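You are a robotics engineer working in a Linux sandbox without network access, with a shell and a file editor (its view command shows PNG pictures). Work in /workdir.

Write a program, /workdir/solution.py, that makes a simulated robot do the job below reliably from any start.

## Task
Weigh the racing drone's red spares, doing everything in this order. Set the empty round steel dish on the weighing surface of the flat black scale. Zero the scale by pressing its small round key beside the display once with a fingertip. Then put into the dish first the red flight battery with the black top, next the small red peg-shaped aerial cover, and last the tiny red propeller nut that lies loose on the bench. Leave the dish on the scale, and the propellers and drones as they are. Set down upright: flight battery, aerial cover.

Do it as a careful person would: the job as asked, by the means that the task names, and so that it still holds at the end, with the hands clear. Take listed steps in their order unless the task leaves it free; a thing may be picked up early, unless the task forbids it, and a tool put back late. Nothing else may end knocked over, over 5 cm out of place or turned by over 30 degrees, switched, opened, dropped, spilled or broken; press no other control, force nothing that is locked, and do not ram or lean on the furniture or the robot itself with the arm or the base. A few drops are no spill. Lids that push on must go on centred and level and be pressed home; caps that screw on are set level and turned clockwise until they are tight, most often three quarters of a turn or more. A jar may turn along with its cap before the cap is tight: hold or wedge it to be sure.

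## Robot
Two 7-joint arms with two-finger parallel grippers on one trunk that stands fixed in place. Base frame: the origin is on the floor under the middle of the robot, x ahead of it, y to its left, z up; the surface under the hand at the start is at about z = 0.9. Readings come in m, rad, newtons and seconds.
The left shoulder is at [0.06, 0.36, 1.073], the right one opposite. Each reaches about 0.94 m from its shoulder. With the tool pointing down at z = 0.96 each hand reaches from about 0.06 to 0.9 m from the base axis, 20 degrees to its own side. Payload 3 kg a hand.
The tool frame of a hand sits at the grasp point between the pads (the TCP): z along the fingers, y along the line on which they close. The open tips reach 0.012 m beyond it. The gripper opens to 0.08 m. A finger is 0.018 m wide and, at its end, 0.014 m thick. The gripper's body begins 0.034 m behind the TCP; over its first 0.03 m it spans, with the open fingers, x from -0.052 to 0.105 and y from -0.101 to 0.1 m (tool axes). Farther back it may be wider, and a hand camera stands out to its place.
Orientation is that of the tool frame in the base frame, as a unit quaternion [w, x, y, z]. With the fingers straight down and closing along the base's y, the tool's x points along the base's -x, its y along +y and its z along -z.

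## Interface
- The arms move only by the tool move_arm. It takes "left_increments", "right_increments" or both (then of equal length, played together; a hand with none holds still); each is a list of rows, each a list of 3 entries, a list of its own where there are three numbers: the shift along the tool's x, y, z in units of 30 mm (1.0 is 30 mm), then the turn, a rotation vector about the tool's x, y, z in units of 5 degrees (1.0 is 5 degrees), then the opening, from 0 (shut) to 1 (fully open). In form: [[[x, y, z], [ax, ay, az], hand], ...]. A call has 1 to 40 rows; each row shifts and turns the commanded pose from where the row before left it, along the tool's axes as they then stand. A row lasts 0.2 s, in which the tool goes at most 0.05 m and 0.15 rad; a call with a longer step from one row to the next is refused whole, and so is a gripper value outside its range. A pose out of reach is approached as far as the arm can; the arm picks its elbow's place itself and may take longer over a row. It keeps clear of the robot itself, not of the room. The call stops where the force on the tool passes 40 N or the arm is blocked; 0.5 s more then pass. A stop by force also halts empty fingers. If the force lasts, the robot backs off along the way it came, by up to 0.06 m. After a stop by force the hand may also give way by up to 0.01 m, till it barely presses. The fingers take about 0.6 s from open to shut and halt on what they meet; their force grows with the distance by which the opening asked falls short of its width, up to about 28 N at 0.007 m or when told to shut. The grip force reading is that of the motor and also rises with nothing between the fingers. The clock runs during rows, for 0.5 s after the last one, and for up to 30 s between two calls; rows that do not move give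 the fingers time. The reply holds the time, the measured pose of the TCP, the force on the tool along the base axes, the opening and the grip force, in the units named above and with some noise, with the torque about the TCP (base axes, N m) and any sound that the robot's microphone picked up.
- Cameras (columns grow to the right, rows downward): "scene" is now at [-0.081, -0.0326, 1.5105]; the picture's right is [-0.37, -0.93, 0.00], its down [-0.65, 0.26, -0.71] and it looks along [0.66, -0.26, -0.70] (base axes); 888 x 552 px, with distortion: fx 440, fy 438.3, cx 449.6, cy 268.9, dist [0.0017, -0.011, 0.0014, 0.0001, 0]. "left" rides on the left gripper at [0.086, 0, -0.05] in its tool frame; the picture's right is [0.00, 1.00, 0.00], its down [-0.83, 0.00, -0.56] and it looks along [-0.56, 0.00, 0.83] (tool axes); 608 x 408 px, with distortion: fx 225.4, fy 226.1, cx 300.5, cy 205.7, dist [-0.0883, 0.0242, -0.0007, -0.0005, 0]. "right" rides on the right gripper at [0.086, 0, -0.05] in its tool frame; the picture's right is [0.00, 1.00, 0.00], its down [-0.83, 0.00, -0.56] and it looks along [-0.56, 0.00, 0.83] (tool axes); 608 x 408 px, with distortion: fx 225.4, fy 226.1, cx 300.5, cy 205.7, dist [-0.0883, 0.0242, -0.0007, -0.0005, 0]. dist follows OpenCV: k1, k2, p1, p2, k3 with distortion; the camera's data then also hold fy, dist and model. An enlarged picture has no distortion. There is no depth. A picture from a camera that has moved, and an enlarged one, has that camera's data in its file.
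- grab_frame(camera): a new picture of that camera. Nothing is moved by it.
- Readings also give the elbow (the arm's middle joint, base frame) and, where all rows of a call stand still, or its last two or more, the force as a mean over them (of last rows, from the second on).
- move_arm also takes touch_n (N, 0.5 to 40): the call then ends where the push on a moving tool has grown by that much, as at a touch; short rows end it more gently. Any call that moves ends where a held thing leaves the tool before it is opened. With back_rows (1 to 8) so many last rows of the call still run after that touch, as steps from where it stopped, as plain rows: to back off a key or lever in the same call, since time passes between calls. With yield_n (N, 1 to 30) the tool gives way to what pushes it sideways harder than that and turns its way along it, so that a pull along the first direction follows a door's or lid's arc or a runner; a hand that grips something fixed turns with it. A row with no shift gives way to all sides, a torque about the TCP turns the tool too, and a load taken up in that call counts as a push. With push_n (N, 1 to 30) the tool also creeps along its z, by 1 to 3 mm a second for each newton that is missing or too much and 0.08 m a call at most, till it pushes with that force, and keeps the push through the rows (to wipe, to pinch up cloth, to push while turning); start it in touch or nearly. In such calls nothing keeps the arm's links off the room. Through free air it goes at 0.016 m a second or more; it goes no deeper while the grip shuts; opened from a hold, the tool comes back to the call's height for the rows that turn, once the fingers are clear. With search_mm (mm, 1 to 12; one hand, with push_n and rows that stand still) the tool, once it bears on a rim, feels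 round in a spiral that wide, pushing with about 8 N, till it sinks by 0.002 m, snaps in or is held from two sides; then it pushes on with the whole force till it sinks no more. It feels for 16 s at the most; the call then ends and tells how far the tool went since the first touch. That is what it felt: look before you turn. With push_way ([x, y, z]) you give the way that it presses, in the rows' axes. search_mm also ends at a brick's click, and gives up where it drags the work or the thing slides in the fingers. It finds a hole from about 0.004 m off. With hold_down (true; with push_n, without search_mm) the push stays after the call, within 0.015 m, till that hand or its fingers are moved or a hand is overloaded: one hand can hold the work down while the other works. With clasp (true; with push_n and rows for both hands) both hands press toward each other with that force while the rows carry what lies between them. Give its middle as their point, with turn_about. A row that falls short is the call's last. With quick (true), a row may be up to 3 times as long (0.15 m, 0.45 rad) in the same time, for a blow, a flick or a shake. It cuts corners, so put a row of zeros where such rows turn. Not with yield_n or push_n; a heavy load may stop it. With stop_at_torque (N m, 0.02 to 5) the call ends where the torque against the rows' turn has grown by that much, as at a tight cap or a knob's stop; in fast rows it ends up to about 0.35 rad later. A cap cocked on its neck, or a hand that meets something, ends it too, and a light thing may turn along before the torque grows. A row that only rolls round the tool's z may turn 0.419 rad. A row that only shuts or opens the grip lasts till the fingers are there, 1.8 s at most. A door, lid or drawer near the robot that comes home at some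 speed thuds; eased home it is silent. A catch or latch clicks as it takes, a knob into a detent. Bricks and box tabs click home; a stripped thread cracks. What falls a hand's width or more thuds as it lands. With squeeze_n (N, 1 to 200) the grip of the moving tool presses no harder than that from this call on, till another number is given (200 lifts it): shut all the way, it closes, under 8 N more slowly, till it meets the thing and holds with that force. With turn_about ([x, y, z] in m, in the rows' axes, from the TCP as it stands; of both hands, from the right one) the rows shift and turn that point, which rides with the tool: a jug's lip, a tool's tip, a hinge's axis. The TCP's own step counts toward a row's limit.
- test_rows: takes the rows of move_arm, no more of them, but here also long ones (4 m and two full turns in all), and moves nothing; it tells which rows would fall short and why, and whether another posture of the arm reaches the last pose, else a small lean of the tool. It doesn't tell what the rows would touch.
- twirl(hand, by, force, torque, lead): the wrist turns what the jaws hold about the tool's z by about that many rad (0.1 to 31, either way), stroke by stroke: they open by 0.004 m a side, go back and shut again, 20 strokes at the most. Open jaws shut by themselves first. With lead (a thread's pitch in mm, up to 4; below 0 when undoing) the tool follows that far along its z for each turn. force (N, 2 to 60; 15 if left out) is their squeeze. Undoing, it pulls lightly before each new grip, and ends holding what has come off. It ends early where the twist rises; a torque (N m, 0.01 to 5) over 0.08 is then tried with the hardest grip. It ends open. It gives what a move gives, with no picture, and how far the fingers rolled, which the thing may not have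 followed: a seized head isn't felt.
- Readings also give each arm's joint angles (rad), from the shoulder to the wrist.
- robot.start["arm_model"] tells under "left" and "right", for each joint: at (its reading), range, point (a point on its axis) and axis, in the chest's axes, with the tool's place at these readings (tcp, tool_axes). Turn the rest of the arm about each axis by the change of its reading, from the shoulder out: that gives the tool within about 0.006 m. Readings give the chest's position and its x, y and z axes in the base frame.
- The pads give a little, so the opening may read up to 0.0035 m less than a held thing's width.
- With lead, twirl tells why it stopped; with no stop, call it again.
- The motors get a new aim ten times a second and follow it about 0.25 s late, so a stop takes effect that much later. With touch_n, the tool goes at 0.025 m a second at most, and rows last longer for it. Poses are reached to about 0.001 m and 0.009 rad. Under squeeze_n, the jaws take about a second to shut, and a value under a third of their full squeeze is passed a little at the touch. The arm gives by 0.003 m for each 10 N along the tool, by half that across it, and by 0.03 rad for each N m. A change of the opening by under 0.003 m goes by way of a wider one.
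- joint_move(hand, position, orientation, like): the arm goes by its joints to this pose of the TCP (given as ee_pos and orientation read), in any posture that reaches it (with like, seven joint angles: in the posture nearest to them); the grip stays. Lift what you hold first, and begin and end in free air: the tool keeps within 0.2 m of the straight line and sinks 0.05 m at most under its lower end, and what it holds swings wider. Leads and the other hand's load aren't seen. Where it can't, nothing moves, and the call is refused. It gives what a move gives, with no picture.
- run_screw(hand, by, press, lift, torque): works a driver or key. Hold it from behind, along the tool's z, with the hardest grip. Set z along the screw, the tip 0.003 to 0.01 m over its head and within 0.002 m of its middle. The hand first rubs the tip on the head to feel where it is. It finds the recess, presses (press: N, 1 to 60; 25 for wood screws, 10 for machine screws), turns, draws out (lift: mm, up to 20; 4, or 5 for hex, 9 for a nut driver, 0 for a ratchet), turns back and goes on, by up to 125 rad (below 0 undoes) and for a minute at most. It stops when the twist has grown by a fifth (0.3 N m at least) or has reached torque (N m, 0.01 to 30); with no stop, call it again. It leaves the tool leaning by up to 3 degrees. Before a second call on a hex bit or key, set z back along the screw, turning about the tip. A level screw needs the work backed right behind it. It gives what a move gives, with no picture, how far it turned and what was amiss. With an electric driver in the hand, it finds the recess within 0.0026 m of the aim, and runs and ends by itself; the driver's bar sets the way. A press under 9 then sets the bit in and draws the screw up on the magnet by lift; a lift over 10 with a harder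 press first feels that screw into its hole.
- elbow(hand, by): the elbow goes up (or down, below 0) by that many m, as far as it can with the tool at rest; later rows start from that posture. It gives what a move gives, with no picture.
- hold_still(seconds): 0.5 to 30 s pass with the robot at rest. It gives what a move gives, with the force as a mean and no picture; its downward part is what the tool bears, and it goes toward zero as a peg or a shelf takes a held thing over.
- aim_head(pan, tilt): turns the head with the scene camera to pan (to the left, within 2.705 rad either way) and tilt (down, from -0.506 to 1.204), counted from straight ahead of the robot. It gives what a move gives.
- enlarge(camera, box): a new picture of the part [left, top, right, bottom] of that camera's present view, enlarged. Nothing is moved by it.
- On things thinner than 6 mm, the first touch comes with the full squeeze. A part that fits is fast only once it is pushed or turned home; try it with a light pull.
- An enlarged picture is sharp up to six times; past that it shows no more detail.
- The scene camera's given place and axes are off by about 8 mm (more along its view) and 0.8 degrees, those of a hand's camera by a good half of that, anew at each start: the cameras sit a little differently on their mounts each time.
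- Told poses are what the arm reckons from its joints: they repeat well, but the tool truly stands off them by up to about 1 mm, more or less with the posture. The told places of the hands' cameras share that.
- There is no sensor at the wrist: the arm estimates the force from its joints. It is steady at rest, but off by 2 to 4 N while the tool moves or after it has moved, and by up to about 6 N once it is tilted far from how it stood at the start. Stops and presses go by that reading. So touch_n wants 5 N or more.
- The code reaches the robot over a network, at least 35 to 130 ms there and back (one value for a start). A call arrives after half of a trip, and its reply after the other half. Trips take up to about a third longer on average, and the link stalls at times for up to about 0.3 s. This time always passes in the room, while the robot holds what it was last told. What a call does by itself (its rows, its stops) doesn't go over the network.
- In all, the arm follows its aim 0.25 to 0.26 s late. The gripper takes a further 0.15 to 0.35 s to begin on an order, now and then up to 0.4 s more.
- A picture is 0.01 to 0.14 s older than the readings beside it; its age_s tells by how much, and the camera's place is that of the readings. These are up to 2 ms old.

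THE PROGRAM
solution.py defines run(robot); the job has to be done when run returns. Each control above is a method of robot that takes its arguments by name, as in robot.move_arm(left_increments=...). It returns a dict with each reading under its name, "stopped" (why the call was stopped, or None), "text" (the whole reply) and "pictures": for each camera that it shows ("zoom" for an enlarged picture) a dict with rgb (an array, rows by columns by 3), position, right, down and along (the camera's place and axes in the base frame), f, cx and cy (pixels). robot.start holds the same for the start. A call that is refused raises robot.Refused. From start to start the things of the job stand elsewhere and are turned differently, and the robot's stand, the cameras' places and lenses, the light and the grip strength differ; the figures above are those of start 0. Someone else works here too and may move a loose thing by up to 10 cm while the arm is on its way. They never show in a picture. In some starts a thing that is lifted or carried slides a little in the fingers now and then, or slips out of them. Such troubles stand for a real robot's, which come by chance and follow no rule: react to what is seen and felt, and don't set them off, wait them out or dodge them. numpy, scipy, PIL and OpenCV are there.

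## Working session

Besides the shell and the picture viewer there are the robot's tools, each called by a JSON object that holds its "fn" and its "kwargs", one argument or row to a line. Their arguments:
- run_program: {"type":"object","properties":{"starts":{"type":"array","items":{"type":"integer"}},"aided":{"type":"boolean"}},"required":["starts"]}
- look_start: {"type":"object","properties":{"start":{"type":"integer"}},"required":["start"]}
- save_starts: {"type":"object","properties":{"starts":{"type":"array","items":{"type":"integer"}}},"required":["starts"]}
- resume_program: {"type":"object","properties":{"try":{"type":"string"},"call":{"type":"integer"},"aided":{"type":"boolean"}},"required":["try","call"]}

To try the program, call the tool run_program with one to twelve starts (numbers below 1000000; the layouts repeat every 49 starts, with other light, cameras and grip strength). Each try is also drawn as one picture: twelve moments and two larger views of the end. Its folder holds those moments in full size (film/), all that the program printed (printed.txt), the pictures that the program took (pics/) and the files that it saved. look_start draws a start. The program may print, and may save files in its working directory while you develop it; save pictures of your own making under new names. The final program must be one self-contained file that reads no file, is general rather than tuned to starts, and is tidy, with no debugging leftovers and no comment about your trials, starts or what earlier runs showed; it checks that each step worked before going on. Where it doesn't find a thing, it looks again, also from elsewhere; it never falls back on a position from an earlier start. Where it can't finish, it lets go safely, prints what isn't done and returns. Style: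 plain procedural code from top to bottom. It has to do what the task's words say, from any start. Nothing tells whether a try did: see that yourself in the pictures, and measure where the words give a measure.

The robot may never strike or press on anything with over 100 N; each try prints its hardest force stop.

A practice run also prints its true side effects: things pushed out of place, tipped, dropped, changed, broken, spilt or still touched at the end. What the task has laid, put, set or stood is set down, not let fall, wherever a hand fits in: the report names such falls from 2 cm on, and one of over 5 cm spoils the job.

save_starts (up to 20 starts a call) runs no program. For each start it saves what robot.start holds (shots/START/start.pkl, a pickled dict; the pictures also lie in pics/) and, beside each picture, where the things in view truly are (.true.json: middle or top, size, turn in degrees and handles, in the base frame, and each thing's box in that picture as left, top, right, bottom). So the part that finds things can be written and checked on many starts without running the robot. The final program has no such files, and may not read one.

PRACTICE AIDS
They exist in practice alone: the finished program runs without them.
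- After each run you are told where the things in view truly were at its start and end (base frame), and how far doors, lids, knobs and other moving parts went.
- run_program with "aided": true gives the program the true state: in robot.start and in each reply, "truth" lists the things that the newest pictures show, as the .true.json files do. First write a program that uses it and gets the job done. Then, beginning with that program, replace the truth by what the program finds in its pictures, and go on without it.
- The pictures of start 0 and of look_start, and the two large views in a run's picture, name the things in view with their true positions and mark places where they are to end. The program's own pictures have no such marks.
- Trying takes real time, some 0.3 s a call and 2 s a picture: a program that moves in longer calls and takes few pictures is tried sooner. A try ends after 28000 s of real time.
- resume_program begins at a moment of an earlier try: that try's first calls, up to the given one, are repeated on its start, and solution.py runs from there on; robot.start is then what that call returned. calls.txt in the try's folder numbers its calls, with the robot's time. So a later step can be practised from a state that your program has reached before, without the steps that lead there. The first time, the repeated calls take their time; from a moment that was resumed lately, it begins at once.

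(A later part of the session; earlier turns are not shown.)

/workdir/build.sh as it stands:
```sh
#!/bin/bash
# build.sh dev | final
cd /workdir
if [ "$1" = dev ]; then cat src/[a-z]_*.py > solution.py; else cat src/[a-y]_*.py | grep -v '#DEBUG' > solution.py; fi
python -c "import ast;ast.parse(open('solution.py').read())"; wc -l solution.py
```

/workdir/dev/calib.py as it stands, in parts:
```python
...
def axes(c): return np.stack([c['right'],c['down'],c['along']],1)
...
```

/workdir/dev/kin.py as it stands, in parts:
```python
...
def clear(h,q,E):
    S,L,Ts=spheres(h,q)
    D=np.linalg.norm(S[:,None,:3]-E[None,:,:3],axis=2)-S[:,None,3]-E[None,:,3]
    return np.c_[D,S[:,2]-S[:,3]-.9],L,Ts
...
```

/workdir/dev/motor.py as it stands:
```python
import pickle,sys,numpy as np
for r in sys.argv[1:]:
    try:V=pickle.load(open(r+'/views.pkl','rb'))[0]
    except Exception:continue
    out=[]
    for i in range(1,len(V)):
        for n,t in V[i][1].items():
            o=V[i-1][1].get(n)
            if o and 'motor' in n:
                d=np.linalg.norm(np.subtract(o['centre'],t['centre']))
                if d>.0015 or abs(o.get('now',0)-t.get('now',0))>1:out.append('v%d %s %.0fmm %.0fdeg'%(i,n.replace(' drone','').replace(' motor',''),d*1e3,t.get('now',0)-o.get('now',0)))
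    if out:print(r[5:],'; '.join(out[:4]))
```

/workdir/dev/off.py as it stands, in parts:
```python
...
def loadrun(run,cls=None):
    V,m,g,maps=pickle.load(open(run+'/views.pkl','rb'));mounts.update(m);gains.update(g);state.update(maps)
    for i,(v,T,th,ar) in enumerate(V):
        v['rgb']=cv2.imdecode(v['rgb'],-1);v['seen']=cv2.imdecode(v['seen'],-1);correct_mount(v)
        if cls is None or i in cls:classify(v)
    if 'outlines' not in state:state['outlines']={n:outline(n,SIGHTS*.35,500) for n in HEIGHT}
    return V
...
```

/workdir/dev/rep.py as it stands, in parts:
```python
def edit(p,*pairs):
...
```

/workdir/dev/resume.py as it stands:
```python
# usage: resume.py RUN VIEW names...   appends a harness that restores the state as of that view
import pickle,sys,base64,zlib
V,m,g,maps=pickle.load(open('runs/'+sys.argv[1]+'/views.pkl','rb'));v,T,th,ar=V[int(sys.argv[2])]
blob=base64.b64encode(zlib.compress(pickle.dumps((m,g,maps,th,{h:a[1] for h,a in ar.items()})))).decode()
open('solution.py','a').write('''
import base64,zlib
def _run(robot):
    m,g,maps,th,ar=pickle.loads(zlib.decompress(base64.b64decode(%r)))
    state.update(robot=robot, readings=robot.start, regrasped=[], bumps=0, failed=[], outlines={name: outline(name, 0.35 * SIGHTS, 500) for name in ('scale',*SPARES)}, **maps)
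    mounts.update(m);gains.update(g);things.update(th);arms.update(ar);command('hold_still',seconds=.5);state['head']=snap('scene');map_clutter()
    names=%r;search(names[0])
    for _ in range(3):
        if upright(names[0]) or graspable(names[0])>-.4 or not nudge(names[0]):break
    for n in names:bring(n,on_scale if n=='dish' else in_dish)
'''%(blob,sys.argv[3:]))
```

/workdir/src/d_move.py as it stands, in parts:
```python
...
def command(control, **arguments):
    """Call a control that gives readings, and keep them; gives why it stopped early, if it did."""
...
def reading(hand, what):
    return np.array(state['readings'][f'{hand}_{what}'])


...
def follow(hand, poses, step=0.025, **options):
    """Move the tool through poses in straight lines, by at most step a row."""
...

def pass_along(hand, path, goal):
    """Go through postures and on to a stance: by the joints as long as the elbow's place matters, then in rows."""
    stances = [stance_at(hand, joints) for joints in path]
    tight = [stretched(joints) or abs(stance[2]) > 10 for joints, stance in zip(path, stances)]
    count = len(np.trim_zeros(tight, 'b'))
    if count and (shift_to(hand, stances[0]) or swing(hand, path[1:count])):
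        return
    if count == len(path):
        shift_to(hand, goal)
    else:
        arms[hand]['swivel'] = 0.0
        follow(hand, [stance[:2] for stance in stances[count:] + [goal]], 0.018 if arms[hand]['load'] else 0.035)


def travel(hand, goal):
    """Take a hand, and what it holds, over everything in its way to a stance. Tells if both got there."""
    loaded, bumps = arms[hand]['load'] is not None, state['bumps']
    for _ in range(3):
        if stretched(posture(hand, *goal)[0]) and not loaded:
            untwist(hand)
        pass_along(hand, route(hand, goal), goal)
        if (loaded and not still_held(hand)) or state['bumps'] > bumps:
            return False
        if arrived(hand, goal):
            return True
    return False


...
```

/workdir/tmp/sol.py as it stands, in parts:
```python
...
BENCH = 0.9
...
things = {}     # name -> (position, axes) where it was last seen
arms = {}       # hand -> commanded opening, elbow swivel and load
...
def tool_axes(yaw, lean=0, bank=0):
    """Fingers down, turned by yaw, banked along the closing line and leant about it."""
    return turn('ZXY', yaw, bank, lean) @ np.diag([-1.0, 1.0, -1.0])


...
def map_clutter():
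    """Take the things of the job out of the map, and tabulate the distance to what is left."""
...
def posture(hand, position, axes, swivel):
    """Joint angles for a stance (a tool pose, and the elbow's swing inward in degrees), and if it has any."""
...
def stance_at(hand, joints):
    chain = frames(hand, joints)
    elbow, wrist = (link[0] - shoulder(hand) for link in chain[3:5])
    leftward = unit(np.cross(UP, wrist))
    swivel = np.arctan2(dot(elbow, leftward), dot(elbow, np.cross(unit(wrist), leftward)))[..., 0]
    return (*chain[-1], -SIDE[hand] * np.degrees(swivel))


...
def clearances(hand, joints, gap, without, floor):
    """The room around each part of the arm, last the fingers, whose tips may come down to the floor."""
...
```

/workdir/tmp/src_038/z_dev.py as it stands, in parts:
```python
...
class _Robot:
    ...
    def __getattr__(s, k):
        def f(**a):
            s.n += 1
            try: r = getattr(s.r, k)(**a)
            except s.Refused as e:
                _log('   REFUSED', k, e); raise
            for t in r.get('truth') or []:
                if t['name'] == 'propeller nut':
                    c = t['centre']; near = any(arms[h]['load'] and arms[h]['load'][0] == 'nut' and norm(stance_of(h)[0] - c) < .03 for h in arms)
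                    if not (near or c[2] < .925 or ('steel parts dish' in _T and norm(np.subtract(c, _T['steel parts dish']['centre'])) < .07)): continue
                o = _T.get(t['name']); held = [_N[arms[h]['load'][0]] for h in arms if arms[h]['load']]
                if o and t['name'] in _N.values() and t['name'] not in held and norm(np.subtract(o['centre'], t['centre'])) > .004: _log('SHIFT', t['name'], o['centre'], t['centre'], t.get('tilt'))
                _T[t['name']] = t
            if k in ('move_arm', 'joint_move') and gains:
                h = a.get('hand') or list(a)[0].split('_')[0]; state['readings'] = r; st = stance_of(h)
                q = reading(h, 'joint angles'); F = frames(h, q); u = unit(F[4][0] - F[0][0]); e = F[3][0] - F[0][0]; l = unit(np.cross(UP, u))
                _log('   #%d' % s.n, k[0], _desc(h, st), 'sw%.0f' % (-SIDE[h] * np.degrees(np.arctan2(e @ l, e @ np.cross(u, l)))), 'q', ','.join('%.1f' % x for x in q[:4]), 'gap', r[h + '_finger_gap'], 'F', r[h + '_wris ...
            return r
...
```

```bash
cd /workdir && cat > tmp/v4.py <<'E'
import sys,re; sys.path.insert(0,'dev')
from m10 import *
V=loadrun('runs/038_start40',[]);things.clear();things.update(next(v[2] for v in V if len(v[2])==5));map_clutter();things.update(V[58][2])
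for sw in (0,20,40,68):
    print(sw,np.round(1000*clearances('right',posture('right',np.array([.608,-.2,.95]),tool_axes(117,65),sw)[0],.035,'battery',BENCH)))
E
python tmp/v4.py; cat > tmp/e.py <<'E'
import sys; sys.path.insert(0,'dev')
from rep import edit
edit('d_move.py',"def pass_along(",'''def glide(hand, poses):
    """Go through poses in rows. These let the elbow sag, so it is raised now and then where the tool leans far."""
    arms[hand]['swivel'] = 0.0
    halts = sorted([k for k, (_, axes) in enumerate(poses) if k and axes[2, 2] > -0.85][::-3])
    for start, end in zip([0] + halts, halts + [len(poses)]):
        if start and abs(stance_at(hand, reading(hand, 'joint angles'))[2]) > 15:
            command('elbow', hand=hand, by=0.2)
        if follow(hand, poses[start:end], 0.018 if arms[hand]['load'] else 0.035):
            break


def pass_along(''',
("        arms[hand]['swivel'] = 0.0\n        follow(hand, [stance[:2] for","\n\ndef travel"),"        glide(hand, [stance[:2] for stance in stances[count:] + [goal]])\n")
E
python tmp/e.py; sed -i "s/if k in ('move_arm', 'joint_move') and gains/if k in ('move_arm', 'joint_move', 'elbow') and gains/" src/z_dev.py; grep -n "view" runs/040_start40/log.txt | awk '$2>=441 && $2<=442'; awk '$2>=440 && $2<=443' runs/040_start40/calls.txt
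```

```text
0 [141. 220. 152.  53.  52.  45.  24.  37.]
20 [142. 249. 238.  41.  52.  45.  24.  37.]
40 [139. 245. 280.  22.  52.  45.  24.  37.]
68 [126. 146. 181. -21.  37.  45.  24.  37.]
106:  442 snap -> view 19 right
251 440.3 s move_arm
252 441.5 s hold_still
253 441.6 s grab_frame
```

```bash
cd /workdir && ./build.sh dev && python dev/resume.py 040_start40 19 battery
```

```text
1640 solution.py
```

{"fn": "resume_program", "kwargs": {
  "try": "040_start40",
  "call": 253,
  "aided": true
}}

```text
start 40: the program ran to its end; ended at 610 s after 109 calls; force stops 0; side effects: none; picture: runs/041_start40/film.png
truly, at the start (base frame, m): steel parts dish middle [0.372, -0.209, 0.921], turned -11.0 degrees; kitchen scale pan top [0.382, 0.06, 0.918], turned 90.0 degrees; kitchen scale tare button middle [0.474, 0.109, 0.919], slid to -0.0 (shut 0.0, open 0.002); flight battery middle [0.61, -0.185, 0.939], turned 68.0 degrees; dish top [0.372, -0.209, 0.914], turned -11.0 degrees; aerial cover middle [0.877, 0.024, 0.914], turned -90.0 degrees; propeller nut middle [0.427, -0.076, 0.903], turned -90.0 degrees; propeller nut middle [0.471, 0.202, 1.072], turned -90.0 degrees; research drone rear right motor middle [0.471, 0.202, 1.054], turned to -0.0 degrees (shut 0.0, open 360.0); propeller nut middle [0.3, 0.283, 1.072], turned -90.0 degrees; research drone front right motor middle [0.3, 0.283, 1.054], turned to -0.0 degrees (shut 0.0, open 360.0); propeller nut middle [0.549, -0.325, 0.993], turned -90.0 degrees; large clockwise propeller middle [0.567, -0.333, 0.986], turned -22.0 degrees; research drone middle [0.448, 0.357, 1.032], turned -90.0 degrees; survey drone front left motor middle [0.549, -0.325, 0.976], turned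 to 0.0 degrees (shut 0.0, open 360.0); second research drone front right motor middle [0.705, 0.302, 1.052], turned to -0.0 degrees (shut 0.0, open 360.0)
truly, at the end (base frame, m): steel parts dish middle [0.383, 0.06, 0.939], turned 11.0 degrees; kitchen scale pan top [0.382, 0.06, 0.918], turned 90.0 degrees; kitchen scale tare button middle [0.474, 0.109, 0.919], slid to -0.0 (shut 0.0, open 0.002); flight battery middle [0.357, 0.074, 0.971], turned -132.0 degrees; dish top [0.383, 0.06, 0.932], turned 11.0 degrees; propeller nut middle [0.427, -0.076, 0.903], turned -90.0 degrees; propeller nut middle [0.471, 0.202, 1.072], turned -90.0 degrees; research drone rear right motor middle [0.471, 0.202, 1.054], turned to -0.0 degrees (shut 0.0, open 360.0); kitchen scale middle [0.4, 0.06, 0.909], turned 90.0 degrees; propeller nut middle [0.3, 0.283, 1.072], turned -90.0 degrees; research drone front right motor middle [0.3, 0.283, 1.054], turned to -0.0 degrees (shut 0.0, open 360.0); propeller nut middle [0.43, 0.512, 1.072], turned -90.0 degrees; research drone front left motor middle [0.43, 0.512, 1.054], turned to -0.0 degrees (shut 0.0, open 360.0); medium clockwise propeller middle [0.556, -0.034, 0.904], turned 44.0 degrees; research drone middle [0.448, 0.357, 1.032], turned -90.0 degrees; propeller nut middle [0.595, 0.422, 1.072], turned -90.0 degrees
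truly, parts that move: kitchen scale tare button slides from 0 (shut) to 2 (open) mm: -0 at the start, -0 to -0 on the way, -0 at the end; research drone rear right motor turns from 0 (shut) to 360 (open) degrees: -0 at the start, -0 to -0 on the way, -0 at the end; research drone front right motor turns from 0 (shut) to 360 (open) degrees: -0 at the start, -0 to -0 on the way, -0 at the end; survey drone front left motor turns from 0 (shut) to 360 (open) degrees: 0 at the start, -7.7 to 12.3 on the way, 12.3 at the end; second research drone front right motor turns from 0 (shut) to 360 (open) degrees: -0 at the start, -0 to -0 on the way, -0 at the end; far racing drone front right motor turns from 0 (shut) to 360 (open) degrees: -0 at the start, -0 to -0 on the way, -0 at the end; research drone front left motor turns from 0 (shut) to 360 (open) degrees: -0 at the start, -0 to -0 on the way, -0 at the end; survey drone front right motor turns from 0 (shut) to 360 (open) degrees: 0 at the start, 0 to 0 on the way, 0 at the end
```

```bash
cd /workdir && grep -vE "route -> None|travel -> ok|snap|y180 l15|y-180 l15|y80 l15|y-?0 l15" runs/041_start40/log.txt | sed -E 's/ +/ /g; s/ q [^ ]+//' | cut -c1-130 | head -40
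```

```text
 449 search battery
 470 accept -> battery True 0.70 [ 0.708 -0.323 0.919] z[ 0.9 -0.4 0. ] yaw 69 TRUE [0.708, -0.323, 0.918] yaw -113.0 tilt 96 foot
 470 plan_transfer -> battery 0.76 of 1.02
 470 pick battery r [0.7196, -0.3274, 0.919] y159 l-25 b0 s22 [125 105 48 130 130 96 17 6]
 480 #14 j r [0.6398, -0.213, 1.062] y13 l15 b6 s1 sw1 gap 0.0539 F [1.9, -1.5, 1.0] 
 482 #15 j r [0.6497, -0.2257, 1.0537] y27 l14 b11 s2 sw2 gap 0.0539 F [0.8, -0.1, -1.1] 
 483 #16 j r [0.6594, -0.2384, 1.0468] y41 l10 b15 s4 sw4 gap 0.0539 F [0.3, -0.2, -0.5] 
 484 #17 j r [0.6688, -0.2509, 1.0404] y56 l5 b18 s6 sw4 gap 0.0539 F [0.7, -0.7, -0.4] 
 485 #18 j r [0.678, -0.2632, 1.0347] y71 l-1 b19 s8 sw8 gap 0.0539 F [-0.1, -0.9, -0.1] 
 487 #19 j r [0.6875, -0.2758, 1.0294] y86 l-6 b18 s10 sw10 gap 0.0539 F [1.8, 0.4, -0.5] 
 488 #20 j r [0.696, -0.2873, 1.0252] y102 l-11 b16 s12 sw12 gap 0.0539 F [0.5, -1.2, -1.0] 
 489 #21 j r [0.7039, -0.2987, 1.0218] y116 l-16 b12 s14 sw17 gap 0.0539 F [0.3, -0.9, -1.3] 
 490 #22 j r [0.7116, -0.3091, 1.0183] y131 l-18 b7 s17 sw14 gap 0.0539 F [1.6, -1.2, -1.3] 
 492 #23 j r [0.7199, -0.3191, 1.0169] y145 l-19 b2 s20 sw19 gap 0.0539 F [1.2, -1.7, -0.4] 
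 493 #24 j r [0.7274, -0.3272, 1.0161] y159 l-17 b-3 s22 sw27 gap 0.0539 F [1.0, 0.3, -0.5] 
 494 #25 m r [0.7274, -0.3276, 1.0156] y159 l-18 b-3 s22 sw27 gap 0.0539 F [2.1, -0.5, 0.4] 
 495 accept -> battery True 0.76 [ 0.705 -0.322 0.919] z[ 0.9 -0.4 0. ] yaw 68 TRUE [0.708, -0.323, 0.918] yaw -113.0 tilt 96 foot
 496 #28 j r [0.7261, -0.3277, 1.0051] y159 l-19 b-3 s22 sw22 gap 0.0539 F [0.4, 0.3, 0.0] 
 497 #29 j r [0.7238, -0.3263, 0.9952] y159 l-21 b-2 s23 sw22 gap 0.0539 F [0.7, -0.6, 0.5] 
 498 #30 j r [0.7222, -0.3261, 0.9844] y159 l-22 b-1 s23 sw22 gap 0.0539 F [1.4, -1.4, -0.9] 
 499 #31 j r [0.7199, -0.3259, 0.9742] y159 l-23 b-1 s22 sw22 gap 0.0539 F [0.7, -1.1, -1.2] 
 500 #32 j r [0.7175, -0.3251, 0.9646] y159 l-25 b-0 s22 sw22 gap 0.0539 F [2.6, -1.6, -0.3] 
 501 accept -> battery True 0.75 [ 0.705 -0.323 0.919] z[ 0.9 -0.3 0. ] yaw 71 TRUE [0.708, -0.323, 0.918] yaw -113.0 tilt 96 foot
 504 #35 m r [0.7156, -0.3294, 0.9189] y159 l-25 b-0 s22 sw24 gap 0.0539 F [1.0, 0.5, 0.4] 
 506 #36 m r [0.7157, -0.3295, 0.9184] y159 l-25 b0 s22 sw24 gap 0.0389 F [0.4, 0.2, 0.1] 
 507 #37 j r [0.7154, -0.3296, 0.9285] y159 l-25 b0 s22 sw23 gap 0.0389 F [0.8, -0.7, -3.1] 
 508 #38 j r [0.7164, -0.3299, 0.9389] y159 l-25 b0 s22 sw23 gap 0.0389 F [1.2, -1.6, -3.6] 
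 508 pick -> True
 508 put on_bench
 508 route -> battery z [0.95 0.95 0.95 0.95 0.96 0.96 0.96 0.97 0.98 0.98 0.98 0.98 0.98 0.98 0.98 0.98 0.98 0.98 0.98 0.99 0.99 
 513 #39 m r [0.7205, -0.3296, 0.9492] y159 l-20 b-2 s22 sw22 gap 0.0389 F [2.4, -0.1, -2.4] 
 514 #40 j r [0.7187, -0.3285, 0.9486] y157 l-17 b-3 s22 sw21 gap 0.0389 F [1.0, -0.4, -1.7] 
 515 #41 j r [0.7161, -0.3264, 0.9518] y155 l-15 b-3 s21 sw21 gap 0.0389 F [1.0, -1.2, -1.6] 
 516 #42 j r [0.711, -0.3231, 0.955] y151 l-11 b-4 s20 sw19 gap 0.0389 F [2.1, -1.1, -1.8] 
 517 #43 j r [0.7087, -0.3213, 0.9579] y149 l-9 b-4 s20 sw19 gap 0.0389 F [1.0, 0.2, -2.6] 
 518 #44 j r [0.7036, -0.3172, 0.9579] y145 l-4 b-4 s18 sw18 gap 0.0389 F [1.0, -0.6, -1.3] 
 520 #45 j r [0.7004, -0.3157, 0.9604] y143 l-2 b-5 s18 sw23 gap 0.0389 F [2.3, -1.3, -1.3] 
 521 #46 j r [0.696, -0.3126, 0.9728] y140 l2 b-5 s17 sw13 gap 0.0389 F [0.6, 0.6, -2.0] 
 522 #47 j r [0.6923, -0.3107, 0.9811] y138 l4 b-6 s16 sw16 gap 0.0389 F [2.2, -0.5, -0.7] 
 523 #48 j r [0.6876, -0.307, 0.9818] y134 l9 b-6 s15 sw16 gap 0.0389 F [2.5, 0.0, -0.6] 
```

```bash
cd /workdir && awk '$1>=508' runs/041_start40/log.txt | grep -vE "route -> None|travel -> ok|snap|y180 l15|y-180 l15|y80 l15|y-?0 l15"  | sed -E 's/ +/ /g; s/ q [^ ]+//; s/z \[[^]]*\]//' | cut -c1-130 | sed -n '4p;15,70p'; python dev/motor.py runs/041_start40; cat dev/m22.py | head -20; python dev/m22.py runs/041_start40 | tail
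```

```text
 508 route -> battery  [130 124 68 94 94 83 12 16] 16
 524 #49 j r [0.685, -0.3057, 0.9845] y132 l11 b-6 s14 sw14 gap 0.0389 F [0.4, 0.4, -1.3] 
 525 #50 j r [0.6822, -0.3039, 0.9845] y131 l13 b-6 s14 sw14 gap 0.0389 F [1.1, 0.3, -2.2] 
 526 #51 j r [0.6798, -0.3019, 0.984] y129 l15 b-6 s13 sw13 gap 0.0389 F [2.1, -0.3, -1.7] 
 527 #52 j r [0.6774, -0.3, 0.9845] y127 l17 b-6 s13 sw13 gap 0.0389 F [0.9, 0.6, -1.0] 
 528 #53 j r [0.6746, -0.2982, 0.9845] y125 l19 b-6 s12 sw12 gap 0.0389 F [0.9, 0.6, -1.5] 
 529 #54 j r [0.6722, -0.2966, 0.9843] y123 l21 b-6 s12 sw12 gap 0.0389 F [0.4, 2.3, -1.6] 
 530 #55 j r [0.6697, -0.2949, 0.9844] y122 l24 b-6 s11 sw11 gap 0.0389 F [0.5, 0.1, -0.3] 
 531 #56 j r [0.6668, -0.293, 0.9841] y120 l26 b-6 s10 sw11 gap 0.0389 F [0.7, 1.6, -1.8] 
 533 #57 m r [0.6562, -0.2854, 0.9965] y112 l35 b-6 s0 sw12 gap 0.0389 F [2.6, 2.6, -1.1] 
 534 #58 m r [0.6434, -0.2763, 1.0] y103 l46 b-5 s0 sw16 gap 0.0389 F [1.1, 2.3, 0.3] 
 535 #59 e r [0.6434, -0.2764, 0.9992] y103 l46 b-5 s0 sw11 gap 0.0389 F [0.7, 2.3, 0.3] 
 536 #60 m r [0.6328, -0.2687, 0.9991] y96 l54 b-4 s0 sw14 gap 0.0389 F [2.1, 2.5, 0.0] 
 538 #61 m r [0.6198, -0.2609, 0.9901] y86 l65 b-2 s0 sw19 gap 0.0389 F [1.6, 2.9, -0.8] 
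 539 #62 e r [0.6202, -0.2597, 0.9898] y86 l65 b-2 s0 sw13 gap 0.0389 F [1.9, 2.1, -0.9] 
 540 #63 m r [0.6199, -0.2622, 0.9706] y85 l65 b-2 s0 sw13 gap 0.0389 F [0.8, 2.4, -0.1] 
 540 lower [136 189 114 74 79 47 15 20]
 541 HELD battery [ 0.62 -0.262 0.958] TRUE [0.62, -0.263, 0.961] yaw 175.0 tilt 7 foot 0.919
 545 #67 m r [0.6196, -0.2621, 0.9511] y85 l65 b-2 s0 sw14 gap 0.0389 F [0.3, 2.4, 0.9] stopped in row 12 (right hand): the force 
 546 #68 m r [0.6196, -0.2621, 0.9511] y85 l65 b-2 s0 sw14 gap 0.0449 F [1.1, 3.5, 1.9] 
 548 #69 m r [0.6196, -0.2621, 0.9511] y85 l65 b-2 s0 sw14 gap 0.0499 F [1.5, 2.8, 1.9] 
 550 #70 m r [0.6196, -0.2611, 1.0311] y85 l65 b-2 s0 sw12 gap 0.0499 F [1.6, 3.5, 1.0] 
 550 put -> True
 551 accept -> battery True 0.84 [ 0.62 -0.255 0.937] z[0. 0. 1.] yaw -4 TRUE [0.621, -0.261, 0.939] yaw 176.0 tilt 0 foot 0.9
 551 plan_transfer -> battery 0.82 of 0.82
 551 pick battery r [0.6201, -0.2546, 0.969] y86 l44 b0 s0 [140 191 124 130 135 98 14 20]
 555 #73 m r [0.6197, -0.2547, 1.0639] y86 l44 b0 s0 sw7 gap 0.0539 F [1.7, 1.8, 2.0] 
 556 #74 m r [0.6196, -0.2548, 1.0641] y86 l44 b0 s0 sw7 gap 0.0539 F [0.8, 2.0, 1.1] 
 557 accept -> battery True 0.76 [ 0.62 -0.255 0.937] z[0. 0. 1.] yaw -2 TRUE [0.621, -0.261, 0.939] yaw 176.0 tilt 0 foot 0.9
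 560 #77 m r [0.6215, -0.2556, 1.0139] y86 l44 b0 s0 sw8 gap 0.0539 F [0.7, 1.2, 2.4] 
 561 accept -> battery True 0.76 [ 0.621 -0.255 0.937] z[0. 0. 1.] yaw -2 TRUE [0.621, -0.261, 0.939] yaw 176.0 tilt 0 foot 0.9
 564 #80 m r [0.6205, -0.2557, 0.9697] y85 l44 b-0 s0 sw9 gap 0.0539 F [2.7, 1.5, 1.0] 
 566 #81 m r [0.6207, -0.2555, 0.9699] y85 l44 b-0 s0 sw9 gap 0.0389 F [2.0, 3.6, 1.6] 
 567 #82 m r [0.6208, -0.2553, 0.9903] y85 l44 b-0 s0 sw8 gap 0.0389 F [0.6, 2.4, -1.5] 
 567 pick -> True
 567 put in_dish
 567 route -> battery  [140 195 130 153 98 79 27 23] 15
 570 #84 m r [0.6207, -0.2554, 0.9901] y85 l44 b-0 s0 sw8 gap 0.0389 F [0.7, 1.9, -0.6] 
 573 #85 m r [0.5312, -0.1451, 0.991] y103 l44 b-0 s0 sw3 gap 0.0389 F [0.7, 1.4, 0.2] 
 576 #86 m r [0.435, -0.0257, 1.0466] y121 l44 b-0 s0 sw0 gap 0.0389 F [1.7, 2.4, -0.4] 
 578 #87 m r [0.3521, 0.0775, 1.0325] y138 l44 b-0 s0 sw-0 gap 0.0389 F [1.7, 1.6, -1.4] 
 579 #88 m r [0.3533, 0.0765, 1.0235] y138 l44 b-0 s0 sw0 gap 0.0389 F [1.1, 3.7, -0.5] 
 579 lower [144 217 255 171 81 67 44 39]
 580 HELD battery [0.353 0.077 0.991] TRUE [0.357, 0.073, 0.993] yaw -132.0 tilt 1 foot 0.953
 584 #92 m r [0.3534, 0.0772, 1.0021] y138 l44 b-0 s0 sw0 gap 0.0389 F [1.4, 3.7, 2.2] stopped in row 13 (right hand): the force o
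 586 #93 m r [0.3534, 0.0771, 1.0022] y138 l44 b-0 s0 sw0 gap 0.0449 F [1.7, 2.8, 1.5] 
 587 #94 m r [0.3534, 0.0772, 1.0022] y138 l44 b-0 s0 sw0 gap 0.0499 F [1.8, 2.7, 1.2] 
 590 #95 m r [0.3524, 0.0766, 1.0825] y138 l44 b-0 s0 sw0 gap 0.0499 F [1.4, 2.4, 0.2] 
 590 put -> True
 591 accept -> battery False 0.49 [0.323 0.079 0.969] z[0. 0. 1.] yaw 53 TRUE [0.357, 0.074, 0.971] yaw -132.0 tilt 0 foot 0.932
 591 search battery
 593 #98 m r [0.3525, 0.0766, 1.0823] y138 l44 b-0 s0 sw0 gap 0.0499 F [1.5, 2.7, -0.2] 
 608 accept -> battery True 0.71 [0.354 0.078 0.969] z[0. 0. 1.] yaw 47 TRUE [0.357, 0.074, 0.971] yaw -132.0 tilt 0 foot 0.932
 608 END scale TRUE [0.4, 0.06, 0.909] yaw 90.0 tilt 0 foot 0.9
 608 END dish TRUE [0.383, 0.06, 0.939] yaw 11.0 tilt 0 foot 0.918
 608 END battery TRUE [0.357, 0.074, 0.971] yaw -132.0 tilt 0 foot 0.932
 608 END cover TRUE [0.877, 0.024, 0.914] yaw -90.0 tilt 0 foot 0.9
# clearances along the logged moves (actual swivel), interpolated
from off import *
import re
from scipy.spatial.transform import Slerp
for r in sys.argv[1:]:
    V=pickle.load(open(r+'/views.pkl','rb'));state.update(V[3]);things.update(V[0][34][2]);map_clutter();things.clear();last={};out=[]
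    for l in open(r+'/log.txt'):
        m=re.search(r'#(\d+) (\w) (\w) \[(.*?)\] y(\S+) l(\S+) b(\S+) s\S+ sw(\S+)',l)
        if not m:continue
        h='left' if m[3]=='l' else 'right';st=(np.array(eval(m[4])),tool_axes(*[float(m[k]) for k in (5,6,7)]),float(m[8]))
        a=last.get(h,st);last[h]=st
        if int(m[1])>103 and norm(a[0]-st[0])>.1:a=st
        t=np.linspace(0,1,12);q,ok=posture(h,np.linspace(a[0],st[0],12),Slerp([0,1],Rotation.from_matrix([a[1],st[1]]))(t).as_matrix(),np.linspace(a[2],st[2],12))
        c=clearances(h,q,.03,None,BENCH)[:,:7].min(0)
        if c.min()<.012:out.append('#%s%s part%d %.0f'%(m[1],m[3],c.argmin(),c.min()*1e3))
    print(r[5:],'; '.join(out[:14]))Traceback (most recent call last):
  File "/workdir/dev/m22.py", line 6, in <module>
    V=pickle.load(open(r+'/views.pkl','rb'));state.update(V[3]);things.update(V[0][34][2]);map_clutter();things.clear();last={};out=[]
                                                                              ~~~~^^^^
IndexError: list index out of range
```

```bash
cd /workdir && ./build.sh dev && python -c "import ast;ast.parse(open('solution.py').read())"
```

```text
1640 solution.py
```

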